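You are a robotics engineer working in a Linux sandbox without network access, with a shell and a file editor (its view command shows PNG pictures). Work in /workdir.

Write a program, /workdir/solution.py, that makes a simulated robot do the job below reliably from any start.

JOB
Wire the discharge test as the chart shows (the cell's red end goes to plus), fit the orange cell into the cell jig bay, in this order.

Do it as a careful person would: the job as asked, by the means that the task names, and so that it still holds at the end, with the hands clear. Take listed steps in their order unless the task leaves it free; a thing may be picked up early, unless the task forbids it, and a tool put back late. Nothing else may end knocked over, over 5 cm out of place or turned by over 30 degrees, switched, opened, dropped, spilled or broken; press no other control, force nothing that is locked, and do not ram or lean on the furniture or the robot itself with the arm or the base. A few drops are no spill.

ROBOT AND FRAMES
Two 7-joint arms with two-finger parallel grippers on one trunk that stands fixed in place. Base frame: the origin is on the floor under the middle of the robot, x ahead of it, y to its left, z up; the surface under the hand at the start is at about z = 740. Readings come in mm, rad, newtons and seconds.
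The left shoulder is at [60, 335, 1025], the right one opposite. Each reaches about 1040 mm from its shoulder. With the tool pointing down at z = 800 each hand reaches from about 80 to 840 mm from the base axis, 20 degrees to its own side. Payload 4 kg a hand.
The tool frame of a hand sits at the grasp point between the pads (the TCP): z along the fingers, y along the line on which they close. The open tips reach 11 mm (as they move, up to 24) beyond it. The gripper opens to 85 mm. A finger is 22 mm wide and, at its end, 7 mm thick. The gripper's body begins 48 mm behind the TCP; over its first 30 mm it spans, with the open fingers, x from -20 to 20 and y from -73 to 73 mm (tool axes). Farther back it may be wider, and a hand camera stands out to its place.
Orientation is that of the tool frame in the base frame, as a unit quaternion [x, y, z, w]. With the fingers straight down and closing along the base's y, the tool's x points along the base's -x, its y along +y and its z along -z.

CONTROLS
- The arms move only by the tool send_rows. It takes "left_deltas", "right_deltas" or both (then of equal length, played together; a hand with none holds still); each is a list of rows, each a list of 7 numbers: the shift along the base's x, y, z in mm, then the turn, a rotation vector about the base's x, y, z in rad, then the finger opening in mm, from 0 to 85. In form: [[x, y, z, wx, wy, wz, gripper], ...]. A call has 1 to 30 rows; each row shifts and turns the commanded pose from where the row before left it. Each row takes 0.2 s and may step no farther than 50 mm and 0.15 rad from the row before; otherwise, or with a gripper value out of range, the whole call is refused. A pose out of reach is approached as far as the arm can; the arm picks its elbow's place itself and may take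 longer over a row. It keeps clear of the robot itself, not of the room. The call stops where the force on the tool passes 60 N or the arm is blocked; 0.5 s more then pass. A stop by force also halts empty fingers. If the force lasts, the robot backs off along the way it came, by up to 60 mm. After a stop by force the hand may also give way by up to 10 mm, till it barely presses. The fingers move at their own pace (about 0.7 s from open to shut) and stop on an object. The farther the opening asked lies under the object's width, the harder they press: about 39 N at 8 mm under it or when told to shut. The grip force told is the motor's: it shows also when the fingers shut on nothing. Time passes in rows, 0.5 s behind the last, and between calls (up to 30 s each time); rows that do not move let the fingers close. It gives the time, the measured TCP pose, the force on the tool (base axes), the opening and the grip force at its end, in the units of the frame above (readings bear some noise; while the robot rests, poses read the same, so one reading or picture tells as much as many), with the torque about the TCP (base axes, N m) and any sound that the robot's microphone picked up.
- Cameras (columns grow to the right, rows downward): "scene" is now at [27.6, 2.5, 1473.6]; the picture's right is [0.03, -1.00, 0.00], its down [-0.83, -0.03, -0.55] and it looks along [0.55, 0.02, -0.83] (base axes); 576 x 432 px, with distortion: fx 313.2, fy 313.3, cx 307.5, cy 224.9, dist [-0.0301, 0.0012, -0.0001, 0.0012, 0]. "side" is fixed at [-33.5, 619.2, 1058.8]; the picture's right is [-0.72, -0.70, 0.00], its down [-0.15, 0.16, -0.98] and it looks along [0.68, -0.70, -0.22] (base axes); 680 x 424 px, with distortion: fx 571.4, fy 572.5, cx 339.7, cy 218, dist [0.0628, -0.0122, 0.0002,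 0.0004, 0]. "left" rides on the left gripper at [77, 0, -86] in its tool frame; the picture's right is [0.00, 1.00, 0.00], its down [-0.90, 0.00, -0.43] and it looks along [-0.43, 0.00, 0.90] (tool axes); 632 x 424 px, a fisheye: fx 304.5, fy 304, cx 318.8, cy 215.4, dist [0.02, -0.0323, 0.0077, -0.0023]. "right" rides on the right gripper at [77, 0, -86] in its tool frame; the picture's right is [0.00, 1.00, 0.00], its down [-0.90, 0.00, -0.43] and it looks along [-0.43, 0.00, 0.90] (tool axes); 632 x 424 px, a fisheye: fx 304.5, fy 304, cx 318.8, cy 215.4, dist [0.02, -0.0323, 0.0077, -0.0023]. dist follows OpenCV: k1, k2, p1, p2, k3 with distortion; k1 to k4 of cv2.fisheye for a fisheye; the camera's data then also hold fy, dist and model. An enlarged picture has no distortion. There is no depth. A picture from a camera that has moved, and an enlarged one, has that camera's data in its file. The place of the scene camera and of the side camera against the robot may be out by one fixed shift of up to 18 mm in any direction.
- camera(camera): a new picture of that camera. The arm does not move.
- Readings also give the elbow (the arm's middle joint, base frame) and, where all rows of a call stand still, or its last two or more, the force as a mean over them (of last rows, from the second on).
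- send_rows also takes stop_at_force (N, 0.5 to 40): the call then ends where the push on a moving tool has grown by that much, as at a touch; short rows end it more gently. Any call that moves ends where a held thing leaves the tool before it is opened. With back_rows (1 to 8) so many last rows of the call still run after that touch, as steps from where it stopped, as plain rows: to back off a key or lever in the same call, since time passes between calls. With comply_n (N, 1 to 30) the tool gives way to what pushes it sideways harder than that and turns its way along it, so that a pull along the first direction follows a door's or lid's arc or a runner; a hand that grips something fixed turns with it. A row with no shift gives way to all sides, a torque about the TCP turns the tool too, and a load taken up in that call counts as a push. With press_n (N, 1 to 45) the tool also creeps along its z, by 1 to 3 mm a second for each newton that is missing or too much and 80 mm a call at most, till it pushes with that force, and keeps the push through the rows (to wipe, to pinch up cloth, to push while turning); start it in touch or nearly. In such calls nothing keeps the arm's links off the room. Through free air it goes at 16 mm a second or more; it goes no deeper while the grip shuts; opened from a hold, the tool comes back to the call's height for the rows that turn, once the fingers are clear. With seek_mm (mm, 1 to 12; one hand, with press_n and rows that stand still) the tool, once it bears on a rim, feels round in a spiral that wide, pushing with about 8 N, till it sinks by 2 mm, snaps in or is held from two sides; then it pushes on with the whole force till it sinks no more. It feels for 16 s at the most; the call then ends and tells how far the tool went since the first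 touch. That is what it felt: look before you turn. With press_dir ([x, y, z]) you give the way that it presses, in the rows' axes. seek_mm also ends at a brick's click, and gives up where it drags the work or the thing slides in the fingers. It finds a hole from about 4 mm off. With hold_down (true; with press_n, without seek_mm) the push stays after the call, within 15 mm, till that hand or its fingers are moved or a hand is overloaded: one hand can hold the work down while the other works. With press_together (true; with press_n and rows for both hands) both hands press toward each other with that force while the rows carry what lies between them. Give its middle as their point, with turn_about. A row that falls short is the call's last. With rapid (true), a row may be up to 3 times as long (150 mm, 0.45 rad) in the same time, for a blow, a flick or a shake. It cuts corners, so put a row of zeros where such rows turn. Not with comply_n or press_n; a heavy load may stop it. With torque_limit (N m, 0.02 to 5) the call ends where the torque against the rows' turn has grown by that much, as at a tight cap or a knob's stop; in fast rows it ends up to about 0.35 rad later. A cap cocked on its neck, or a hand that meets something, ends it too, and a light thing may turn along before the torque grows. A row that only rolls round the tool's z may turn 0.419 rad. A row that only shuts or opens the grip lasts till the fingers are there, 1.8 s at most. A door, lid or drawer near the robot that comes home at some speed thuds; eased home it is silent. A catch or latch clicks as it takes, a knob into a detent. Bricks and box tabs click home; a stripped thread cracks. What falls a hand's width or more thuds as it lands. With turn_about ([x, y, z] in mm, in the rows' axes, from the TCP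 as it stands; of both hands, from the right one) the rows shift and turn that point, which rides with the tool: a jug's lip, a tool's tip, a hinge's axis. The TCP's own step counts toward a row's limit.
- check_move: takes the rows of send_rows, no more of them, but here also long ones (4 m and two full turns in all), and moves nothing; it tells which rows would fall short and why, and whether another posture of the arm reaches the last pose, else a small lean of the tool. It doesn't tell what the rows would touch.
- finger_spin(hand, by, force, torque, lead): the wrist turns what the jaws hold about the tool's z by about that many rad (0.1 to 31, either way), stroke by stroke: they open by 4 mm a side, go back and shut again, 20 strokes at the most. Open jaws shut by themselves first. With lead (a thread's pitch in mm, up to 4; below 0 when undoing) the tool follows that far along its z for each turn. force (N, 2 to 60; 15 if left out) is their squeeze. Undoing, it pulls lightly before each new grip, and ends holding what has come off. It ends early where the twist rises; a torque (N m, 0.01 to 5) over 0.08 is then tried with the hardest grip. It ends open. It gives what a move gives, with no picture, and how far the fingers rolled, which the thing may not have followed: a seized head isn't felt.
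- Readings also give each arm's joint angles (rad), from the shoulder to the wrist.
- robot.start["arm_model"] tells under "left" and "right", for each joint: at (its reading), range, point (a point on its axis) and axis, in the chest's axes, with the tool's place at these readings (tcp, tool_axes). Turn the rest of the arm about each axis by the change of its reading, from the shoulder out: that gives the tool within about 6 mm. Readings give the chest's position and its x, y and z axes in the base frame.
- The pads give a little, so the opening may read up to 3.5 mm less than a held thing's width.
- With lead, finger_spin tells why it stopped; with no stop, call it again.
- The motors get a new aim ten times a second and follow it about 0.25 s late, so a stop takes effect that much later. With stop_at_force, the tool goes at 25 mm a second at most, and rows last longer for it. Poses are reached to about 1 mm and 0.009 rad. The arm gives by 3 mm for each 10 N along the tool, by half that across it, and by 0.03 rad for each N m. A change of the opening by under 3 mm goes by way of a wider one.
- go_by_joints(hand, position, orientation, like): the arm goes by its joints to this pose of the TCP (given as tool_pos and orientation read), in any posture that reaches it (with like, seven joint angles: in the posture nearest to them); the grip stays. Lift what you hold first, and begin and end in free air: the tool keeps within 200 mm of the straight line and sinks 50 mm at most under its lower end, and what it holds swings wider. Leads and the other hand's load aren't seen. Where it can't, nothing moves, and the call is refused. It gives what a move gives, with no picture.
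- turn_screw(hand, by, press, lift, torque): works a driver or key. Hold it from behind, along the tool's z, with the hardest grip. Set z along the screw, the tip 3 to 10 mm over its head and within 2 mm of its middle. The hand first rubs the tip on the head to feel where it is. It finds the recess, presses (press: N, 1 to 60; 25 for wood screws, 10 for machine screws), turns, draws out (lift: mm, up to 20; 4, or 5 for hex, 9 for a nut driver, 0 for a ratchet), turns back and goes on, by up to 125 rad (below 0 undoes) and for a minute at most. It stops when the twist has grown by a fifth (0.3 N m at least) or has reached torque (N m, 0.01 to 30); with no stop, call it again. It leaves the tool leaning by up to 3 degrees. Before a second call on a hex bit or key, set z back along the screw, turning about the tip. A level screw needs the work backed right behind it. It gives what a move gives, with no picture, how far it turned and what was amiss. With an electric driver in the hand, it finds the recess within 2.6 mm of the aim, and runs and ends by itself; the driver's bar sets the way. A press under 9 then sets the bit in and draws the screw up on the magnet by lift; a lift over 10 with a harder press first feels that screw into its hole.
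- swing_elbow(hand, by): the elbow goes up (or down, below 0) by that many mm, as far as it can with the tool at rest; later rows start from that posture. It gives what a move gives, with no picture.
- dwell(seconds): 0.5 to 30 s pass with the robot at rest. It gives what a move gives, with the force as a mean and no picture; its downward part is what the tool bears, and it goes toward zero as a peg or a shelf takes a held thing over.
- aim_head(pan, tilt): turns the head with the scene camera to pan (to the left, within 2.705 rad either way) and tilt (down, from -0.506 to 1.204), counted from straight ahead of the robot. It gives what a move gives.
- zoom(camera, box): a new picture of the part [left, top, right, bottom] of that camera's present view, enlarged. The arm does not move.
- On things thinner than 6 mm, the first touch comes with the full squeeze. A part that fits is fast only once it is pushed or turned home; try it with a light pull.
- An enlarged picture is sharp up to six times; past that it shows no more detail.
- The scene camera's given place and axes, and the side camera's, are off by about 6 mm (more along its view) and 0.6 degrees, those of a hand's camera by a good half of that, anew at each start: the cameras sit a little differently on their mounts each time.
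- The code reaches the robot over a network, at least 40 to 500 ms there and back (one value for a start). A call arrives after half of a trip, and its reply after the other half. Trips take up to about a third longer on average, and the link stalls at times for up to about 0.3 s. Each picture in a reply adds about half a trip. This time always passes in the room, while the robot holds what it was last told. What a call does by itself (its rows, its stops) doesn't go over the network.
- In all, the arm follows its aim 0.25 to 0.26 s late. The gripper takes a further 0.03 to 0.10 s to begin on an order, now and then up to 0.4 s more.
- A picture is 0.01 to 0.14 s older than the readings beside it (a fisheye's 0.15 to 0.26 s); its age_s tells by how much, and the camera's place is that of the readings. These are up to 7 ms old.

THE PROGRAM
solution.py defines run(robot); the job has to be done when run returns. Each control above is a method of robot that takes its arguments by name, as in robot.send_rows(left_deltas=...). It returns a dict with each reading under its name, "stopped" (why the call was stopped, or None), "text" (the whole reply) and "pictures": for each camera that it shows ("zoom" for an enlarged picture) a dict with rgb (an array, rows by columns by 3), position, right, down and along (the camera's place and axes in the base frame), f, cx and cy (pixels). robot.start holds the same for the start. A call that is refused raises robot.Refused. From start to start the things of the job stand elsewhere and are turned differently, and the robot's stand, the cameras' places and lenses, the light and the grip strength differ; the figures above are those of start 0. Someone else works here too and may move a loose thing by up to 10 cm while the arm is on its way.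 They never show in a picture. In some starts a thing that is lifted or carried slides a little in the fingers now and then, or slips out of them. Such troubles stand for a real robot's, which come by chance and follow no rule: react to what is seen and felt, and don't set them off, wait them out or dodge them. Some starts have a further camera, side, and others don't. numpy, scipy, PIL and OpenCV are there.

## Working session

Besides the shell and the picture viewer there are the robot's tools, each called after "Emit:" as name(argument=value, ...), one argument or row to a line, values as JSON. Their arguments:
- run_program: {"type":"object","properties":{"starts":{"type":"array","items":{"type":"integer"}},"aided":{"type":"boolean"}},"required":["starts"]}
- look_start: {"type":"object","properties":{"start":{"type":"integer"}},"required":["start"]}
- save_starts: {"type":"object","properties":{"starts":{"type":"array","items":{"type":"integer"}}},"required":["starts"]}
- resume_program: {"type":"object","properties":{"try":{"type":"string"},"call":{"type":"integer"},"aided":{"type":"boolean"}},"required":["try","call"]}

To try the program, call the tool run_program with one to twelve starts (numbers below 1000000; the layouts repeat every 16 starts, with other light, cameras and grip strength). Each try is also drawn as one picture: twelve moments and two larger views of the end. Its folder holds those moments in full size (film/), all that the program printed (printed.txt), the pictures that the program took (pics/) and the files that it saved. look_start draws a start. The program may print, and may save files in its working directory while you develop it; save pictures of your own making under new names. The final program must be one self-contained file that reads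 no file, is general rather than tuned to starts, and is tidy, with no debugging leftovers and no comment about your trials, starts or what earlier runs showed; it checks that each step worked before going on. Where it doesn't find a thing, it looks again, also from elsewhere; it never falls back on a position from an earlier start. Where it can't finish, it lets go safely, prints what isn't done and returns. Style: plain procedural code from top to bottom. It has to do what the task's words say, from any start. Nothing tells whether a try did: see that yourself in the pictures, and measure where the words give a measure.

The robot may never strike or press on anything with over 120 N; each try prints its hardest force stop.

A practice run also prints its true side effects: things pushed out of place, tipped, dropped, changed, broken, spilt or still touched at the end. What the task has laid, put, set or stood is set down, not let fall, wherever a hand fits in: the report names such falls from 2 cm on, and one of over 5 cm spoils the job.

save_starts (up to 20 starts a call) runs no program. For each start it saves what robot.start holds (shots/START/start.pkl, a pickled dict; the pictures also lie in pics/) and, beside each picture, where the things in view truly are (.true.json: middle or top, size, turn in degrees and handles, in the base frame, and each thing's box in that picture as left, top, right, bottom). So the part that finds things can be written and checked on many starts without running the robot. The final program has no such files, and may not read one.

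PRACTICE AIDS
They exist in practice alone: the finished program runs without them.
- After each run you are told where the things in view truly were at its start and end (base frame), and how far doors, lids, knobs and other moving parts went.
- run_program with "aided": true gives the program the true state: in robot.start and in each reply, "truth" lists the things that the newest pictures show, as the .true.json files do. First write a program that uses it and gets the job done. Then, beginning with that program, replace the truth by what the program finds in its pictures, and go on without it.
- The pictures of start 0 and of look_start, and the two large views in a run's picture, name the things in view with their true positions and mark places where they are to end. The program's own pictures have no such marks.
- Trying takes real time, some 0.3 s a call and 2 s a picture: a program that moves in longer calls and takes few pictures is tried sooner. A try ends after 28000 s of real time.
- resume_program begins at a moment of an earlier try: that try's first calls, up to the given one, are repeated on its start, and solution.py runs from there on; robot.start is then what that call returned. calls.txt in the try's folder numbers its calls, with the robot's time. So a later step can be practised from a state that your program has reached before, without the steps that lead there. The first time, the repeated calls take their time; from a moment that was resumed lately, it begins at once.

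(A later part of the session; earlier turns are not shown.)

```bash
cd /workdir && cat src/10_head.py src/20_motion.py src/30_camera.py
```

```text
"""Wire the four-wire discharge test as its chart shows, then fit the orange cell.

All work is planned in the bench frame. Its origin lies on the bench under the middle of the
cell jig's front, x points into the instruments, y to the left and z up. Lengths are in mm,
angles in degrees. A tool pose is a place, a yaw about z and a forward lean of the fingers.
"""
import itertools

import cv2
import numpy as np
from scipy import ndimage, optimize, sparse, spatial
from scipy.spatial.transform import Rotation

# The instruments: each socket's y and whether its ring is red, each box's y span and height.
SOCKETS = {"V-": (160, False), "V+": (120, True), "S-": (60, False), "S+": (20, True),
           "F-": (-20, False), "F+": (-60, True), "IN": (-115, False), "OUT": (-155, False),
           "L+": (-210, True), "L-": (-250, False)}
SOCKET_Z = 36.0
SOCKET_RING = 17.0
BOXES = [(95, 185, 90), (-85, 85, 64), (-175, -95, 63), (-275, -185, 100)]
BOX_DEPTH = 100.0

# The chart: each lead's left and right socket.
CHART = {"green": ("V-", "S-"), "yellow": ("V+", "S+"), "black": ("F-", "IN"),
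         "red": ("F+", "L+"), "white": ("OUT", "L-")}

# A plug, measured along its axis from the middle of its square body.
PLUG_HALF = np.array([15.0, 6.0, 6.0])
PIN_TIP = 31.0
SEATED_GAP = 2.0
LATCHED_GAP = 3.5
CABLE_BALL = 3.0
MASK_SWELL = {"green": 0.1, "yellow": 0.4, "black": -0.3, "red": 0.4, "white": 0.2}

# The cell, and where its middle lies in the jig's bay.
CELL_LENGTH = 70.0
CELL_RADIUS = 10.5
BAY = np.array([40.7, 0.0, 77.0])

# The robot.
HANDS = ("left", "right")
SIDE = {"left": 1, "right": -1}
WORK_Y = {"left": 50, "right": -130}
CAMERA_IN_TOOL = np.array([77.0, 0.0, -86.0])
CAMERA_AXES = np.array([[0.0, 1.0, 0.0], [-0.903, 0.0, -0.43], [-0.43, 0.0, 0.903]]).T
POSTURE = [-0.4, 0.95, -1.25, 1.6, 0.95, 1.35, 2.15]
FINGER_MARK = np.array([11.0, 0.0, 21.0])
# How far the fingertips reach beyond the tool point, by opening.
TIP_REACH = np.array([(12, 24.6), (30, 23.7), (50, 21.2), (70, 16.4), (85, 11.0)]).T
# By height over the fingertips: how far the hand stands out beside its opening, ahead and behind.
HAND_SHAPE = np.array([(0, 7, 11, 11), (8, 7, 11, 11), (9, 12, 11, 11), (36, 12, 11, 11), (38, 17, 20, 20),
                       (44, 31, 20, 20), (51, 34, 20, 20), (84, 58, 20, 20), (87, 60, 40, 100)]).T
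WRIST_SPAN = (-62.0, 178.0)
GENTLE = 5.0
PLUG_LEAN = 8.0
CARRY_Z = 90.0
BENCH_HEIGHT = 740.0
TRAVEL_Z = 150.0
UP = np.array([0.0, 0.0, 1.0])
AHEAD = np.array([1.0, 0.0, 0.0])
CORNERS = np.array(list(itertools.product((-1, 1), repeat=3)))


class Trouble(Exception):
    """The job cannot go on."""


# ---------------------------------------------------------------- moving

def turn(axis, degrees):
    return Rotation.from_euler(axis, degrees, degrees=True).as_matrix()


def heading(yaw):
    return np.array([np.cos(np.radians(yaw)), np.sin(np.radians(yaw)), 0.0])


def tool_axes(yaw, lean):
    return turn("z", yaw) @ turn("y", 180.0 - lean)


def wrist_yaw(hand, yaw):
    """The same yaw within the span that this hand's wrist can turn through."""
    return SIDE[hand] * ((SIDE[hand] * yaw + 85.0) % 360.0 - 85.0)


def tool_frame(job, hand):
    """The measured place and axes of the tool in the bench frame."""
    origin, axes = job["bench"][hand]
    reading = job["reading"]
    place = axes.T @ (np.array(reading[hand + "_tool_pos"], float) - origin)
    return place, axes.T @ Rotation.from_quat(reading[hand + "_orientation"]).as_matrix()


def tool_pose(job, hand):
    place, axes = tool_frame(job, hand)
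    yaw = np.degrees(np.arctan2(-axes[0, 1], axes[1, 1]))
    lean = np.degrees(np.arctan2(axes[:, 2] @ heading(yaw), -axes[2, 2]))
    return place, wrist_yaw(hand, yaw), lean


def grip_width(job, hand):
    return job["reading"][hand + "_grip_width"]


def send(job, hand, steps, **options):
    """Play steps (shift and turn in the bench frame); tell whether they ran to their end."""
    axes = job["bench"][hand][1]
    rows = [[*map(float, axes @ s[:3]), *map(float, axes @ s[3:]), float(job["opening"][hand])]
            for s in np.array(steps, float)]
    for first in range(0, len(rows), 30):
        reply = job["robot"].send_rows(**{hand + "_deltas": rows[first:first + 30]}, **options)
        job["reading"] = reply
        if reply["stopped"]:
            return False
    return True


def rest(job, hand, rows=2, **options):
    return send(job, hand, np.zeros((rows, 6)), **options)


def set_grip(job, hand, opening):
    job["opening"][hand] = opening
    rest(job, hand, 1)


def path_steps(job, hand, place, yaw, lean, step):
    """Steps along a straight line from the measured pose to the given one."""
    start, axes = tool_frame(job, hand)
    _, yaw0, lean0 = tool_pose(job, hand)
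    yaw = wrist_yaw(hand, yaw)
    angle = np.hypot(yaw - yaw0, lean - lean0)
    count = int(max(1, np.ceil(np.linalg.norm(place - start) / step), np.ceil(angle / 6.5)))
    steps = []
    for share in np.arange(1, count + 1) / count:
        following = tool_axes(yaw0 + share * (yaw - yaw0), lean0 + share * (lean - lean0))
        steps.append([*(place - start) / count,
                      *Rotation.from_matrix(following @ axes.T).as_rotvec()])
        axes = following
    return steps


def move(job, hand, place, yaw=None, lean=None, step=40.0, within=None, still=0, **options):
    """Go to a pose and tell whether it was reached; with `within`, correct till it is that near."""
    _, yaw0, lean0 = tool_pose(job, hand)
    pose = np.array(place, float), yaw0 if yaw is None else yaw, lean0 if lean is None else lean
    for _ in range(4 if within else 2):
        steps = path_steps(job, hand, *pose, step) + [[0.0] * 6] * still
        if not send(job, hand, steps, **options):
            return False
        miss = np.linalg.norm(tool_frame(job, hand)[0] - pose[0])
        if miss < (within or 8.0):
            break
    return miss < 8.0 and abs(tool_pose(job, hand)[1] - wrist_yaw(hand, pose[1])) < 4


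def shift(job, hand, by, **options):
    return move(job, hand, tool_frame(job, hand)[0] + by, **options)


def rise(job, hand, z, **options):
    """Go straight up, unless the tool is that high already."""
    missing = z - tool_frame(job, hand)[0][2]
    return missing < 4 or shift(job, hand, missing * UP, **options)


def press(job, hand, way, force, rows=6, **options):
    direction = [float(c) for c in job["bench"][hand][1] @ way]
    return rest(job, hand, rows, press_n=force, press_dir=direction, **options)


def park(job, hand):
    """Take the hand up and to its own side, out of the way of the other."""
    origin, axes = job["bench"][hand]
    place = axes.T @ ([460.0, SIDE[hand] * 370.0, BENCH_HEIGHT + 290.0] - origin)
    if np.linalg.norm(tool_frame(job, hand)[0] - place) > 15:
        rise(job, hand, TRAVEL_Z)
        move(job, hand, place, 0.0, 0.0, step=48.0)


def mend_posture(job, hand):
    """Keep the elbow up and outward, where the arm has room in all its joints."""
    joints = job["reading"][hand + "_joint angles"]
    if joints[1] > 0.4 and -1.9 < joints[2] < -0.7 and abs(joints[4]) < 2:
        return
    rise(job, hand, TRAVEL_Z + 100)
    try:
        job["reading"] = job["robot"].go_by_joints(
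            hand=hand, position=[430.0, SIDE[hand] * 200.0, BENCH_HEIGHT + 290.0],
            orientation=[0.0, 1.0, 0.0, 0.0], like=POSTURE)
    except job["robot"].Refused as refusal:
        print(f"The {hand} arm keeps its posture: {refusal}")


def take_over(job, hand):
    park(job, "left" if hand == "right" else "right")
    mend_posture(job, hand)


# ---------------------------------------------------------------- pictures

def remount(place, axes, mount):
    """A camera's pose, put right by the shift and turn found for its mount."""
    return place + axes @ mount[:3], axes @ Rotation.from_rotvec(mount[3:]).as_matrix()


def as_view(picture, bench, mount):
    origin, bench_axes = bench
    given = (np.array(picture["position"], float),
             np.array([picture["right"], picture["down"], picture["along"]], float).T)
    place, axes = remount(*given, mount)
    return {"rgb": picture["rgb"], "f": picture["f"], "given": given,
            "centre": np.array([picture["cx"], picture["cy"]]),
            "place": bench_axes.T @ (place - origin), "axes": bench_axes.T @ axes}


def project(view, points):
    local = (np.asarray(points) - view["place"]) @ view["axes"]
    return view["centre"] + view["f"] * local[..., :2] / np.maximum(local[..., 2:], 1.0)


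def rays(view, pixels):
    flat = (np.asarray(pixels, float) - view["centre"]) / view["f"]
    return np.concatenate([flat, np.ones_like(flat[..., :1])], -1) @ view["axes"].T


def at_height(view, pixels, z):
    """Where the rays of these pixels cross the level z."""
    ray = rays(view, pixels)
    return view["place"] + ray * ((z - view["place"][2]) / np.minimum(ray[..., 2], -1e-3))[..., None]


def sample(image, pixels, outside=0.0):
    return ndimage.map_coordinates(image, [pixels[..., 1], pixels[..., 0]], order=1, cval=outside)


def look(job, hand, target, radius):
    """An enlarged picture from the hand's camera of what lies within radius of the target."""
    lens = job["robot"].start["pictures"][hand]
    place, axes = tool_frame(job, hand)
    local = (target - place - axes @ CAMERA_IN_TOOL) @ axes @ CAMERA_AXES
    flat = local[:2] / local[2] + np.array([[-1], [1]]) * radius / local[2]
    rim = np.array([flat[0], flat[1], [flat[0, 0], flat[1, 1]], [flat[1, 0], flat[0, 1]]])
    slope = np.linalg.norm(rim, axis=1, keepdims=True) + 1e-9
    pixels = [lens["cx"], lens["cy"]] + lens["f"] * rim * np.arctan(slope) / slope
    size = np.array(lens["rgb"].shape[1::-1])
    low = np.clip(pixels.min(0), 0, size - 40)
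    high = np.clip(pixels.max(0), low + 40, size)
    reply = job["robot"].zoom(camera=hand, box=[int(c) for c in (*low, *high)])
    return as_view(reply["pictures"]["zoom"], job["bench"][hand], job["mount"][hand])


def look_from(job, hand, camera_place, yaw, lean, target, radius):
    place = camera_place - tool_axes(yaw, lean) @ CAMERA_IN_TOOL
    rise(job, hand, min(place[2], TRAVEL_Z))
    job["opening"][hand] = 85.0
    move(job, hand, place, yaw, lean, still=3)
    return look(job, hand, np.array(target, float), radius)
```

```bash
cd /workdir && cat src/40_survey.py src/50_leads.py
```

```text
# ---------------------------------------------------------------- finding the instruments

def socket_place(name):
    return np.array([0.0, SOCKETS[name][0], SOCKET_Z])


def ring_blobs(view):
    """The middles of the dark or red ellipses that have a socket's size, and which are red."""
    rgb = cv2.GaussianBlur(view["rgb"].astype(np.float32), (0, 0), 0.8)
    kernel = np.ones((int(view["f"] * 0.14) | 1,) * 2, np.uint8)
    dark = rgb[..., 1] < 0.6 * cv2.morphologyEx(rgb[..., 1], cv2.MORPH_CLOSE, kernel)
    outlines, family = cv2.findContours(dark.astype(np.uint8), cv2.RETR_CCOMP, cv2.CHAIN_APPROX_NONE)
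    middles, red = [], []
    for k, outline in enumerate(outlines):
        if family[0, k, 3] >= 0 or len(outline) < 16:
            continue
        middle, (short, long), _ = cv2.fitEllipse(outline)
        if not short > 3 or abs(cv2.contourArea(outline) / (np.pi / 4 * short * long) - 1) > 0.06:
            continue
        depth = (at_height(view, middle, SOCKET_Z) - view["place"]) @ view["axes"][:, 2]
        if not 0.7 < long * depth / view["f"] / SOCKET_RING < 1.6:
            continue
        inside = (outline[:, 0] - middle) * 0.65 + middle
        middles.append(middle)
        red.append(np.median(sample(rgb[..., 0], inside) / (sample(rgb[..., 1], inside) + 8)) > 1.6)
    return np.array(middles).reshape(-1, 2), np.array(red, bool)


def match_sockets(view):
    """Lay the row of sockets over the picture's rings: pixels by name, and the row's frame."""
    pixels, red = ring_blobs(view)
    spots = at_height(view, pixels, SOCKET_Z)[:, :2]
    names = list(SOCKETS)
    model = np.array([SOCKETS[n][0] for n in names], float)
    same_colour = red[None] == np.array([SOCKETS[n][1] for n in names])[:, None]
    best = (0, {}, None)
    for i, j in itertools.permutations(range(len(spots)), 2):
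        span = spots[i] - spots[j]
        if span[1] < abs(span[0]):
            continue
        for a, b in itertools.combinations(range(len(names)), 2):
            scale = np.linalg.norm(span) / (model[a] - model[b])
            if not (same_colour[a, i] and same_colour[b, j] and 0.9 < scale < 1.1):
                continue
            left = span / (model[a] - model[b])
            row = spots[i] + np.outer(model - model[a], left)
            gaps = np.where(same_colour, spatial.distance.cdist(row, spots), np.inf)
            score = np.maximum(1 - (gaps.min(1) / 6) ** 2, 0).sum()
            if score > best[0]:
                seen = {n: pixels[g.argmin()] for n, g in zip(names, gaps) if g.min() < 6}
                frame = spots[i] - model[a] * left, np.degrees(np.arctan2(-left[0], left[1]))
                best = (score, seen, frame)
    return best[1:]


def find_instruments(job):
    """Set a first bench frame from a far picture of the sockets."""
    for hand in HANDS:
        mend_posture(job, hand)
    for hand, x, y, z in [("right", 230, 0, 260), ("right", 280, -120, 240), ("left", 300, 120, 240),
                          ("right", 150, 0, 280), ("left", 200, 280, 280)]:
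        take_over(job, hand)
        view = look_from(job, hand, np.array([x, y, z]), 0.0, 28.0, [x + 300, y, SOCKET_Z], 360)
        seen, frame = match_sockets(view)
        if len(seen) >= 7:
            bench = np.array([*frame[0], BENCH_HEIGHT]), turn("z", frame[1])
            job["bench"] = {h: bench for h in HANDS}
            return
    raise Trouble("the instruments' sockets were not found")


def sight_fingers(job, hand):
    """A view of the shut fingers, their mark's place in the base frame, and the pixel that shows it."""
    job["opening"][hand] = 0.0
    move(job, hand, [-110.0, SIDE[hand] * 60.0, TRAVEL_Z + 20], 0.0, 0.0, still=4)
    place, axes = tool_frame(job, hand)
    view = look(job, hand, place + axes @ (FINGER_MARK - 9 * UP), 30)
    across, along = np.meshgrid(np.arange(-120, 121) / 5, np.arange(-140, 61) / 5)
    plane = FINGER_MARK + np.stack([0 * across, across, along], -1)
    shades = np.log(sample(view["rgb"].mean(-1), project(view, place + plane @ axes.T), 100.0) + 5)
    shape = (np.abs(across) < np.where(along < -8.8, 12.0, 5.7)) & (along < 0)
    scores = cv2.matchTemplate(-shades.astype(np.float32), shape[35:-35, 35:-35].astype(np.float32),
                               cv2.TM_CCOEFF_NORMED)
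    row, column = np.unravel_index(scores.argmax(), scores.shape)
    pixel = project(view, place + axes @ (FINGER_MARK + np.array([0, column - 35, row - 35]) / 5))
    origin, bench_axes = job["bench"][hand]
    return view, origin + bench_axes @ (place + axes @ FINGER_MARK), pixel


def fit_bench(sightings, fingers, bench):
    """Fit the bench frame and the camera's mount to the fingers and to sockets seen from several poses."""
    def misses(guess):
        axes = turn("z", guess[3])
        view, mark, pixel = fingers
        place, camera_axes = remount(*view["given"], guess[4:])
        parts = [guess[4:7] / 15, guess[7:] / 0.03,
                 (project({**view, "place": place, "axes": camera_axes}, mark) - pixel) * 300 / view["f"]]
        for view, seen in sightings:
            place, camera_axes = remount(*view["given"], guess[4:])
            points = guess[:3] + np.array([socket_place(n) for n in seen]) @ axes.T
            pixels = project({**view, "place": place, "axes": camera_axes}, points)
            parts.append((pixels - np.array(list(seen.values()))).ravel())
        return np.concatenate(parts)

    yaw = np.degrees(np.arctan2(bench[1][1, 0], bench[1][0, 0]))
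    fit = optimize.least_squares(misses, np.r_[bench[0], yaw, np.zeros(6)], loss="soft_l1",
                                 f_scale=0.5, x_scale=np.r_[np.ones(7), np.full(3, 0.005)])
    return (fit.x[:3], turn("z", fit.x[3])), fit.x[4:], np.percentile(np.abs(fit.fun[6:]), 80)


def bench_colour(job, hand):
    y = WORK_Y[hand]
    view = look_from(job, hand, [-110.0, y, 310.0], 0.0, 0.0, [-125, y, 0], 200)
    spots = np.array(list(itertools.product(range(-220, -20, 5), range(y - 150, y + 150, 5), [0])))
    return np.array([np.nanmedian(sample(plane.astype(float), project(view, spots), np.nan))
                     for plane in view["rgb"].transpose(2, 0, 1)])


def calibrate(job, hand):
    """Measure the bench frame for this hand, and how its camera really sits."""
    take_over(job, hand)
    target = np.array([0.0, WORK_Y[hand], SOCKET_Z])
    fingers = sight_fingers(job, hand)
    sightings = []
    for extra in (0.0, 40.0):
        for yaw, lean, slope, distance in [(-45, 25, 38, 215), (-25, 45, 28, 210), (0, 0, 55, 235),
                                           (0, 48, 24, 215), (25, 10, 48, 225), (45, 30, 35, 215)]:
            yaw *= SIDE[hand]
            way = heading(yaw) * np.cos(np.radians(slope)) - UP * np.sin(np.radians(slope))
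            view = look_from(job, hand, target - way * (distance + extra), yaw, lean, target, 130)
            seen, frame = match_sockets(view)
            if len(seen) >= 4 and np.linalg.norm(frame[0]) < 30:
                sightings.append((view, seen))
        if len(sightings) >= 5:
            bench, mount, miss = fit_bench(sightings, fingers, job["bench"][hand])
            if miss < 1.5:
                job["bench"][hand], job["mount"][hand] = bench, mount
                job["tone"][hand] = bench_colour(job, hand)
                return
    raise Trouble(f"the {hand} camera could not be set against the sockets")


def new_job(robot):
    return {"robot": robot, "reading": robot.start,
            "bench": {h: (BENCH_HEIGHT * UP, np.eye(3)) for h in HANDS},
            "mount": {h: np.zeros(6) for h in HANDS},
            "opening": {h: 85.0 for h in HANDS},
            "tone": {},
            "wired": set(), "pushed": set(), "cell fitted": False}



# ---------------------------------------------------------------- seeing the leads

def disc(size):
    return cv2.getStructuringElement(cv2.MORPH_ELLIPSE, (int(size) | 1,) * 2)


def morph(mask, operation, size):
    return cv2.morphologyEx(mask.astype(np.uint8), operation, disc(size)) > 0


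def signed_distance(mask):
    """Each pixel's distance from the mask's edge, above 0 inside."""
    inside, outside = (cv2.distanceTransform(m.astype(np.uint8), cv2.DIST_L2, 5) for m in (mask, ~mask))
    return np.where(mask, inside - 0.5, 0.5 - outside)


def pixel_grid(view):
    rows, columns = view["rgb"].shape[:2]
    return np.stack(np.meshgrid(np.arange(columns), np.arange(rows)), -1)


def tones(view, reference):
    """How much warmer, greener and lighter than the reference colour each pixel is."""
    smooth = cv2.GaussianBlur(view["rgb"].astype(np.float32), (0, 0), 0.7)
    red, green, blue = np.log((smooth + 1) / (reference + 1)).transpose(2, 0, 1)
    return red - blue, green - (red + blue) / 2, green


def colour_masks(warm, green, light, millimetre):
    grey = (warm > 0.22) & (warm < 0.7) & (np.abs(green + 0.03) < 0.12)
    bright = morph(grey & (light > 0.3), cv2.MORPH_OPEN, max(2.2 * millimetre, 3))
    white = grey & (light > -0.4) & morph(bright, cv2.MORPH_DILATE, 4 * millimetre)
    return {"green": (green > 0.27) & (green > 0.6 * warm),
            "yellow": (warm > 0.8) & (green > 0.15 * warm) & (green < 0.6 * warm),
            "red": (warm > 0.7) & (green < -0.3),
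            "black": grey & (light < -0.45),
            "white": white,
            "metal": grey & (light >= -0.45) & ~white}


def seated_pose(socket):
    return np.r_[socket_place(socket) - PLUG_HALF[0] * AHEAD, 0.0, 0.0, 0.0]


def hull_mask(shape, pixels):
    mask = np.zeros(shape, np.uint8)
    cv2.fillConvexPoly(mask, cv2.convexHull(np.round(pixels).astype(np.int32)), 1)
    return mask > 0


def stock_mask(warm, green, light, millimetre):
    """The pink foam and the pink tray, with all that stands on them."""
    pink = (warm > 0.4) & (warm < 1.0) & (green < -0.17) & (green > -0.4) & (light > -0.5)
    patches, count = ndimage.label(morph(pink, cv2.MORPH_OPEN, max(2.5 * millimetre, 3)))
    stock = np.zeros(pink.shape, bool)
    for patch in np.flatnonzero(np.bincount(patches.ravel())[1:] > 250 * millimetre ** 2):
        stock |= hull_mask(pink.shape, np.argwhere(patches == patch + 1)[:, ::-1])
    return morph(stock, cv2.MORPH_DILATE, 3 * millimetre)


def label(view, tone, wired=()):
    """Add to a view of the bench where it shows each colour, and where it cannot tell."""
    pixels = pixel_grid(view)
    shape = pixels.shape[:2]
    in_tool = rays(view, pixels) @ view["axes"] @ CAMERA_AXES.T
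    block = [(x, y, z) for *sides, top in BOXES for x in (-0.5, BOX_DEPTH) for y in sides for z in (0, top)]
    open_bench = (~hull_mask(shape, project(view, block)) & (at_height(view, pixels, 0.0)[..., 0] < BOX_DEPTH)
                  & (-in_tool[..., 0] < 0.64 * in_tool[..., 2]))
    millimetre = view["f"] / view["place"][2]
    warm, green, light = tones(view, tone)
    bare = (np.abs(warm) < 0.16) & (np.abs(green) < 0.1) & (light > -0.7) & open_bench
    spread = morph(bare, cv2.MORPH_OPEN, 7 * millimetre).astype(np.float32)
    around = [cv2.blur(image, (int(50 * millimetre),) * 2) for image in (spread * light, spread)]
    light = light - around[0] / (around[1] + 0.02)
    stock = stock_mask(warm, green, light, millimetre) & open_bench
    seen = open_bench & ~stock & (hull_mask(shape, cv2.findNonZero(spread)) if spread.any() else False)
    for socket in wired:
        seen &= ~hull_mask(shape, project(view, plug_points(seated_pose(socket), CORNERS * (PLUG_HALF + 1))))
    masks = {c: morph(m & seen, cv2.MORPH_OPEN, 3)
             for c, m in colour_masks(warm, green, light, millimetre).items()}
    anything = morph(sum(masks.values()) > 0, cv2.MORPH_CLOSE, 5)
    view["depths"] = {"stock": signed_distance(stock)}
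    view["hidden"] = {"stock": (~open_bench).astype(np.float32)}
    for colour, mask in masks.items():
        mask = mask | (morph(mask, cv2.MORPH_CLOSE, 7 * millimetre) & anything)
        view["depths"][colour] = signed_distance(mask)
        view["hidden"][colour] = (~seen | (anything & ~mask)).astype(np.float32)
    return view


def look_down(job, hand, camera_place, target, radius, wired=()):
    view = look_from(job, hand, np.array(camera_place, float), 0.0, 0.0, target, radius)
    return label(view, job["tone"][hand], wired)


def inside(view, colour, points):
    """How deep (mm) the points' rays pass through this colour, and whether the view can tell."""
    pixels = project(view, points)
    scale = ((points - view["place"]) @ view["axes"][:, 2]) / view["f"]
    return (sample(view["depths"][colour], pixels) * scale,
            sample(view["hidden"][colour], pixels, outside=1.0) < 0.5)


def lead_points(views, colour):
    """Balls (x, y, z, radius) along the middle of all that has this colour, by parallax."""
    levels = np.arange(2.0, 15.0 if colour == "metal" else 90.0, 1.5)
    balls = []
    for view in views:
        depths = view["depths"][colour]
        ridge = (depths >= cv2.dilate(depths, disc(3)) - 0.2) & (depths > 1.4)
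        pixels = np.argwhere(ridge)[:, ::-1]
        pixels = pixels[np.unique(pixels // 2, axis=0, return_index=True)[1]]
        points = np.stack([at_height(view, pixels, z) for z in levels], 1)
        radius = inside(view, colour, points)[0]
        cost = 0.004 * levels + 0.5 * np.maximum(radius - levels - 1, 0)
        witnesses = np.zeros(cost.shape)
        for other in views:
            if other is not view:
                depth, told = inside(other, colour, points)
                cost += np.where(told, np.clip(radius - depth, 0, 4), 1.3)
                witnesses += told & (depth > 0.4 * radius)
                cost += 3.0 * (told & (depth < -0.7))
        cost[witnesses <= (levels > 45)] = 9.0
        row = np.arange(len(pixels))
        best = cost.argmin(1)
        balls.append(np.c_[points[row, best], radius[row, best]][cost[row, best] < 3.0])
    balls = np.concatenate(balls)
    company = spatial.cKDTree(balls[:, :3]).query_ball_point(balls[:, :3], 4.0, return_length=True)
    return balls[(company >= 4) & (balls[:, 3] > 1.1)]


def plug_axes(pose):
    """A plug's pose is the middle of its body, its heading, its nose's rise and its roll."""
    return Rotation.from_euler("ZYX", pose[3:6] * [1, -1, 1], degrees=True).as_matrix()


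def plug_points(pose, local):
    return pose[:3] + np.asarray(local, float) @ plug_axes(pose).T


def along_plug(pose, distances):
    return pose[:3] + np.multiply.outer(distances, plug_axes(pose)[:, 0])


def outline(view, pose, corners):
    """Points of the plug's own frame along the outline that these corners have in the view."""
    ring = corners[spatial.ConvexHull(project(view, plug_points(pose, corners))).vertices]
    marks = np.array([a + share * (b - a) for a, b in zip(ring, np.roll(ring, 1, 0))
                      for share in np.linspace(0.15, 0.85, 6 if a[0] != b[0] else 3)])
    return marks[(marks[:, 0] > -14) | (np.abs(marks[:, 1:]).min(1) > 3.5)]


def plug_marks(view, colour, pose):
    """Points to test in a view: round the top face, round the whole body, beside sleeve and pin."""
    corners = CORNERS * (PLUG_HALF - 0.4)
    top = corners[np.argsort(plug_points(pose, corners)[:, 2])[4:]]
    marks = []
    for ring in (outline(view, pose, top), outline(view, pose, corners)):
        clear = [inside(view, colour, plug_points(pose, ring * grown))[1]
                 for grown in ([0.9, 0.75, 1.0], [1.1, 1.3, 1.0])]
        marks.append(ring[clear[0] & clear[1]])
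    across = np.cross(AHEAD, (pose[:3] - view["place"]) @ plug_axes(pose))
    across /= np.linalg.norm(across)
    for shade, places, radius in [(colour, [-22, -24, -26, -28], 2.2), ("metal", [22, 24, 26, 28], 1.7)]:
        pairs = np.outer(places, AHEAD) + np.multiply.outer([-radius, radius], across)[:, None]
        depth, told = inside(view, shade, plug_points(pose, pairs))
        marks.append(pairs[:, told.all(0) & (np.abs(depth.mean(0)) < 1.4)])
    return marks


def plug_misses(view, colour, pose, marks):
    """The top face must show the colour and nothing beyond the body may; its sides can do either."""
    axes = plug_axes(pose)
    top, body, sleeve, pin = (inside(view, shade, pose[:3] + m @ axes.T)[0]
                              for shade, m in zip([colour] * 3 + ["metal"], marks))
    swell = MASK_SWELL[colour]
    return np.concatenate([np.minimum(top - swell, 0), np.maximum(body - swell, 0),
                           sleeve[0] - sleeve[1], pin[0] - pin[1]])


def settle(misses, guess, nudges, softness):
    """A few short, robust Gauss-Newton steps on misses that are read from pictures."""
    for _ in range(3):
        miss = misses(guess)
        slopes = np.array([misses(guess + n) - misses(guess - n) for n in np.diag(nudges)]).T / 2
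        weighted = slopes.T / (1 + (miss / softness) ** 2)
        step = np.linalg.solve(weighted @ slopes + 0.01 * np.eye(len(nudges)), -weighted @ miss)
        guess = guess + nudges * step / max(1.0, np.abs(step).max() / 6)
    return guess


def fit_plug(views, colour, pose):
    """Fit a plug to the colour's outlines: its pose and the share of test points that agree."""
    def misses(guess):
        return np.concatenate([plug_misses(v, colour, guess, m) for v, m in zip(views, marks)]
                              + [[(guess[2] - PLUG_HALF[2]) / 6, guess[4] / 14, guess[5] / 8]])

    for softness in (1.5, 0.8, 0.5):
        marks = [plug_marks(view, colour, pose) for view in views]
        if sum(len(m[0]) for m in marks) < 7 * len(views):
            return pose, 0.0
        pose = settle(misses, pose, np.array([0.3, 0.3, 0.3, 1.0, 1.5, 2.0]), softness)
    return pose, np.mean(np.abs(misses(pose)[:-3]) < 0.9)


def plug_pattern(yaw):
    """Weights on a 1 mm grid: above 0 where a plug shows its colour from above, below 0 around."""
    x, y = np.mgrid[-34:35, -34:35]
    along, across = (np.stack([x, y, 0 * x], -1) @ turn("z", yaw))[..., :2].transpose(2, 0, 1)
    across = np.abs(across)
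    parts = [(0.42, -14, 14, 0, 5), (0.13, -31, -16, 0, 1.6), (-0.17, -14, 14, 8.5, 11.5),
             (-0.13, -29, -21, 5, 8), (-0.15, 18, 27, 0, 6)]
    pattern = np.zeros(x.shape, np.float32)
    for weight, rear, front, near, far in parts:
        part = (along >= rear) & (along <= front) & (across >= near) & (across <= far)
        pattern += weight * part / part.sum()
    return pattern


def plug_seeds(views, colour):
    """Rough poses, with their scores, at which the views together show a plug's pattern."""
    grid = np.stack(np.meshgrid(np.arange(-280.0, 90), np.arange(-420.0, 380), [8.0], indexing="ij"), -1)[:, :, 0]
    votes, voters = np.zeros((2, *grid.shape[:2]), np.float32)
    for view in views:
        depth, told = inside(view, colour, grid)
        votes += np.clip(depth + 0.5, -1, 1) * told
        voters += told
    shown = (votes / np.maximum(voters, 1.2)).astype(np.float32)
    yaws = np.arange(-180.0, 180.0, 12.0)
    scores = np.array([cv2.filter2D(shown, -1, plug_pattern(yaw), borderType=cv2.BORDER_CONSTANT)
                       for yaw in yaws])
    best = scores.max(0)
    peaks = np.argwhere((best == ndimage.maximum_filter(best, 15)) & (best > 0.6))
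    seeds = [(best[i, j], np.r_[grid[i, j, :2], PLUG_HALF[2], yaws[scores[:, i, j].argmax()], 0.0, 0.0])
             for i, j in peaks]
    return sorted(seeds, key=lambda seed: -seed[0])[:5]


def find_plugs(views, colour):
    """The poses of the loose plugs of this colour, the plainest first."""
    plugs = []
    for score, seed in plug_seeds(views, colour):
        pose, share = fit_plug(views, colour, seed)
        if (share > 0.7 and score + share > 1.4 and np.abs(pose[4:]).max() < 50 and 2 < pose[2] < 26
                and all(np.linalg.norm(other[:3] - pose[:3]) > 11 for other in plugs)):
            plugs.append(pose)
    return plugs


def socket_gap(view, colour, socket):
    """How far a plug of this colour stands out of the socket; None where it holds no such plug."""
    body, shoulder, neck = (np.array(list(itertools.product(along, across, [PLUG_HALF[2]]))) for along, across in
                            [(range(-26, -6, 2), (-3, 0, 3)), ((-28.5, -27.5), (-4.5, 4.5)), ((-31.5, -30.5), (-5, 5))])
    fits = []
    for gap, side in itertools.product(np.arange(-2.0, 13.0, 0.5), (-1.4, -0.7, 0.0, 0.7, 1.4)):
        (filled, told), (before, _), (behind, _) = (
            inside(view, colour, socket_place(socket) + [-gap, side, 0] + part) for part in (body, shoulder, neck))
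        if told.mean() > 0.4 and np.mean(filled[told] > 0) > 0.85:
            fits.append((np.clip(before, -1.5, 1.5).mean() - np.clip(behind, -1.5, 1.5).mean(), gap))
    return max(fits)[1] if fits and max(fits)[0] > 0.3 else None


def inspect_sockets(job, hand, colour):
    """Look at a lead's sockets from above, note which are wired, and give their gaps."""
    left, right = (SOCKETS[socket][0] for socket in CHART[colour])
    middle = (left + right) / 2
    view = look_down(job, hand, [-3, middle, 256], [-25, middle, SOCKET_Z], (left - right) / 2 + 25)
    gaps = {socket: socket_gap(view, colour, socket) for socket in CHART[colour]}
    job["wired"] -= set(gaps)
    job["wired"] |= {socket for socket, gap in gaps.items()
                     if gap is not None and gap < (LATCHED_GAP if socket in job["pushed"] else SEATED_GAP)}
    return gaps


def loose_ends(job, hand, colour, count):
    """Rough poses of up to this many loose plugs of a lead, from left to right."""
    home = np.mean([SOCKETS[socket][0] for socket in CHART[colour]])
    ends, views = [], []
    for x, y in [(-110, home), (-150, home + 130), (-150, home - 130)]:
        views.append(look_down(job, hand, [x, y, 310], [-110, y, 0], 190, job["wired"]))
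        for _, seed in plug_seeds(views[-1:], colour):
            if all(np.linalg.norm(seed[:3] - end[:3]) > 14 for end in ends):
                ends.append(seed)
        if len(ends) >= count:
            break
    if not ends:
        balls = lead_points(views, colour)
        ends = [np.r_[ball[:3], 0, 0, 0] for ball in balls[np.argsort(-balls[:, 3])[:1]]]
    return sorted(ends[:count], key=lambda end: -end[1])


def fixed_points(views, centre, wired):
    """Balls that stand for the instruments, the wired plugs, the foam and the tray."""
    points = []
    for right, left, top in BOXES:
        points += [(0, y, z, 3) for y in range(right, left + 1, 5) for z in range(0, top + 1, 5)]
        points += [(x, y, top, 3) for x in range(0, 101, 10) for y in range(right, left + 1, 10)]
        points += [(x, y, z, 3) for x in range(0, 101, 10) for y in (right, left) for z in range(0, top, 10)]
        points += [(x, (right + left) / 2 + y, 1, 3) for x in (-10, -5) for y in (-8, 0, 8)]
    points += [(-x, SOCKETS[socket][0], SOCKET_Z, 6.5 if x < 30 else 3) for socket in wired for x in range(5, 45, 5)]
    grid = np.array(list(itertools.product(range(-120, 121, 4), range(-120, 121, 4), (4, 12, 20))))
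    grid = grid + centre * [1, 1, 0]
    depth, told = np.array([inside(view, "stock", grid) for view in views]).transpose(1, 0, 2)
    stock = grid[((depth > 3) | (told == 0)).all(0) & (told.sum(0) > 0)]
    return np.concatenate([points, np.c_[stock, np.full(len(stock), 3.0)]])


def survey(job, hand, centre):
    """Three close views of a place, and by colour the balls of all that lies there."""
    views = [look_down(job, hand, [min(centre[0] + x, -50), centre[1] + y, 235], centre, 88, job["wired"])
             for x, y in [(-75, 0), (10, 60), (10, -60)]]
    cloud = {colour: lead_points(views, colour) for colour in (*CHART, "metal")}
    cloud["fixed"] = fixed_points(views, centre, job["wired"])
    return views, cloud
```

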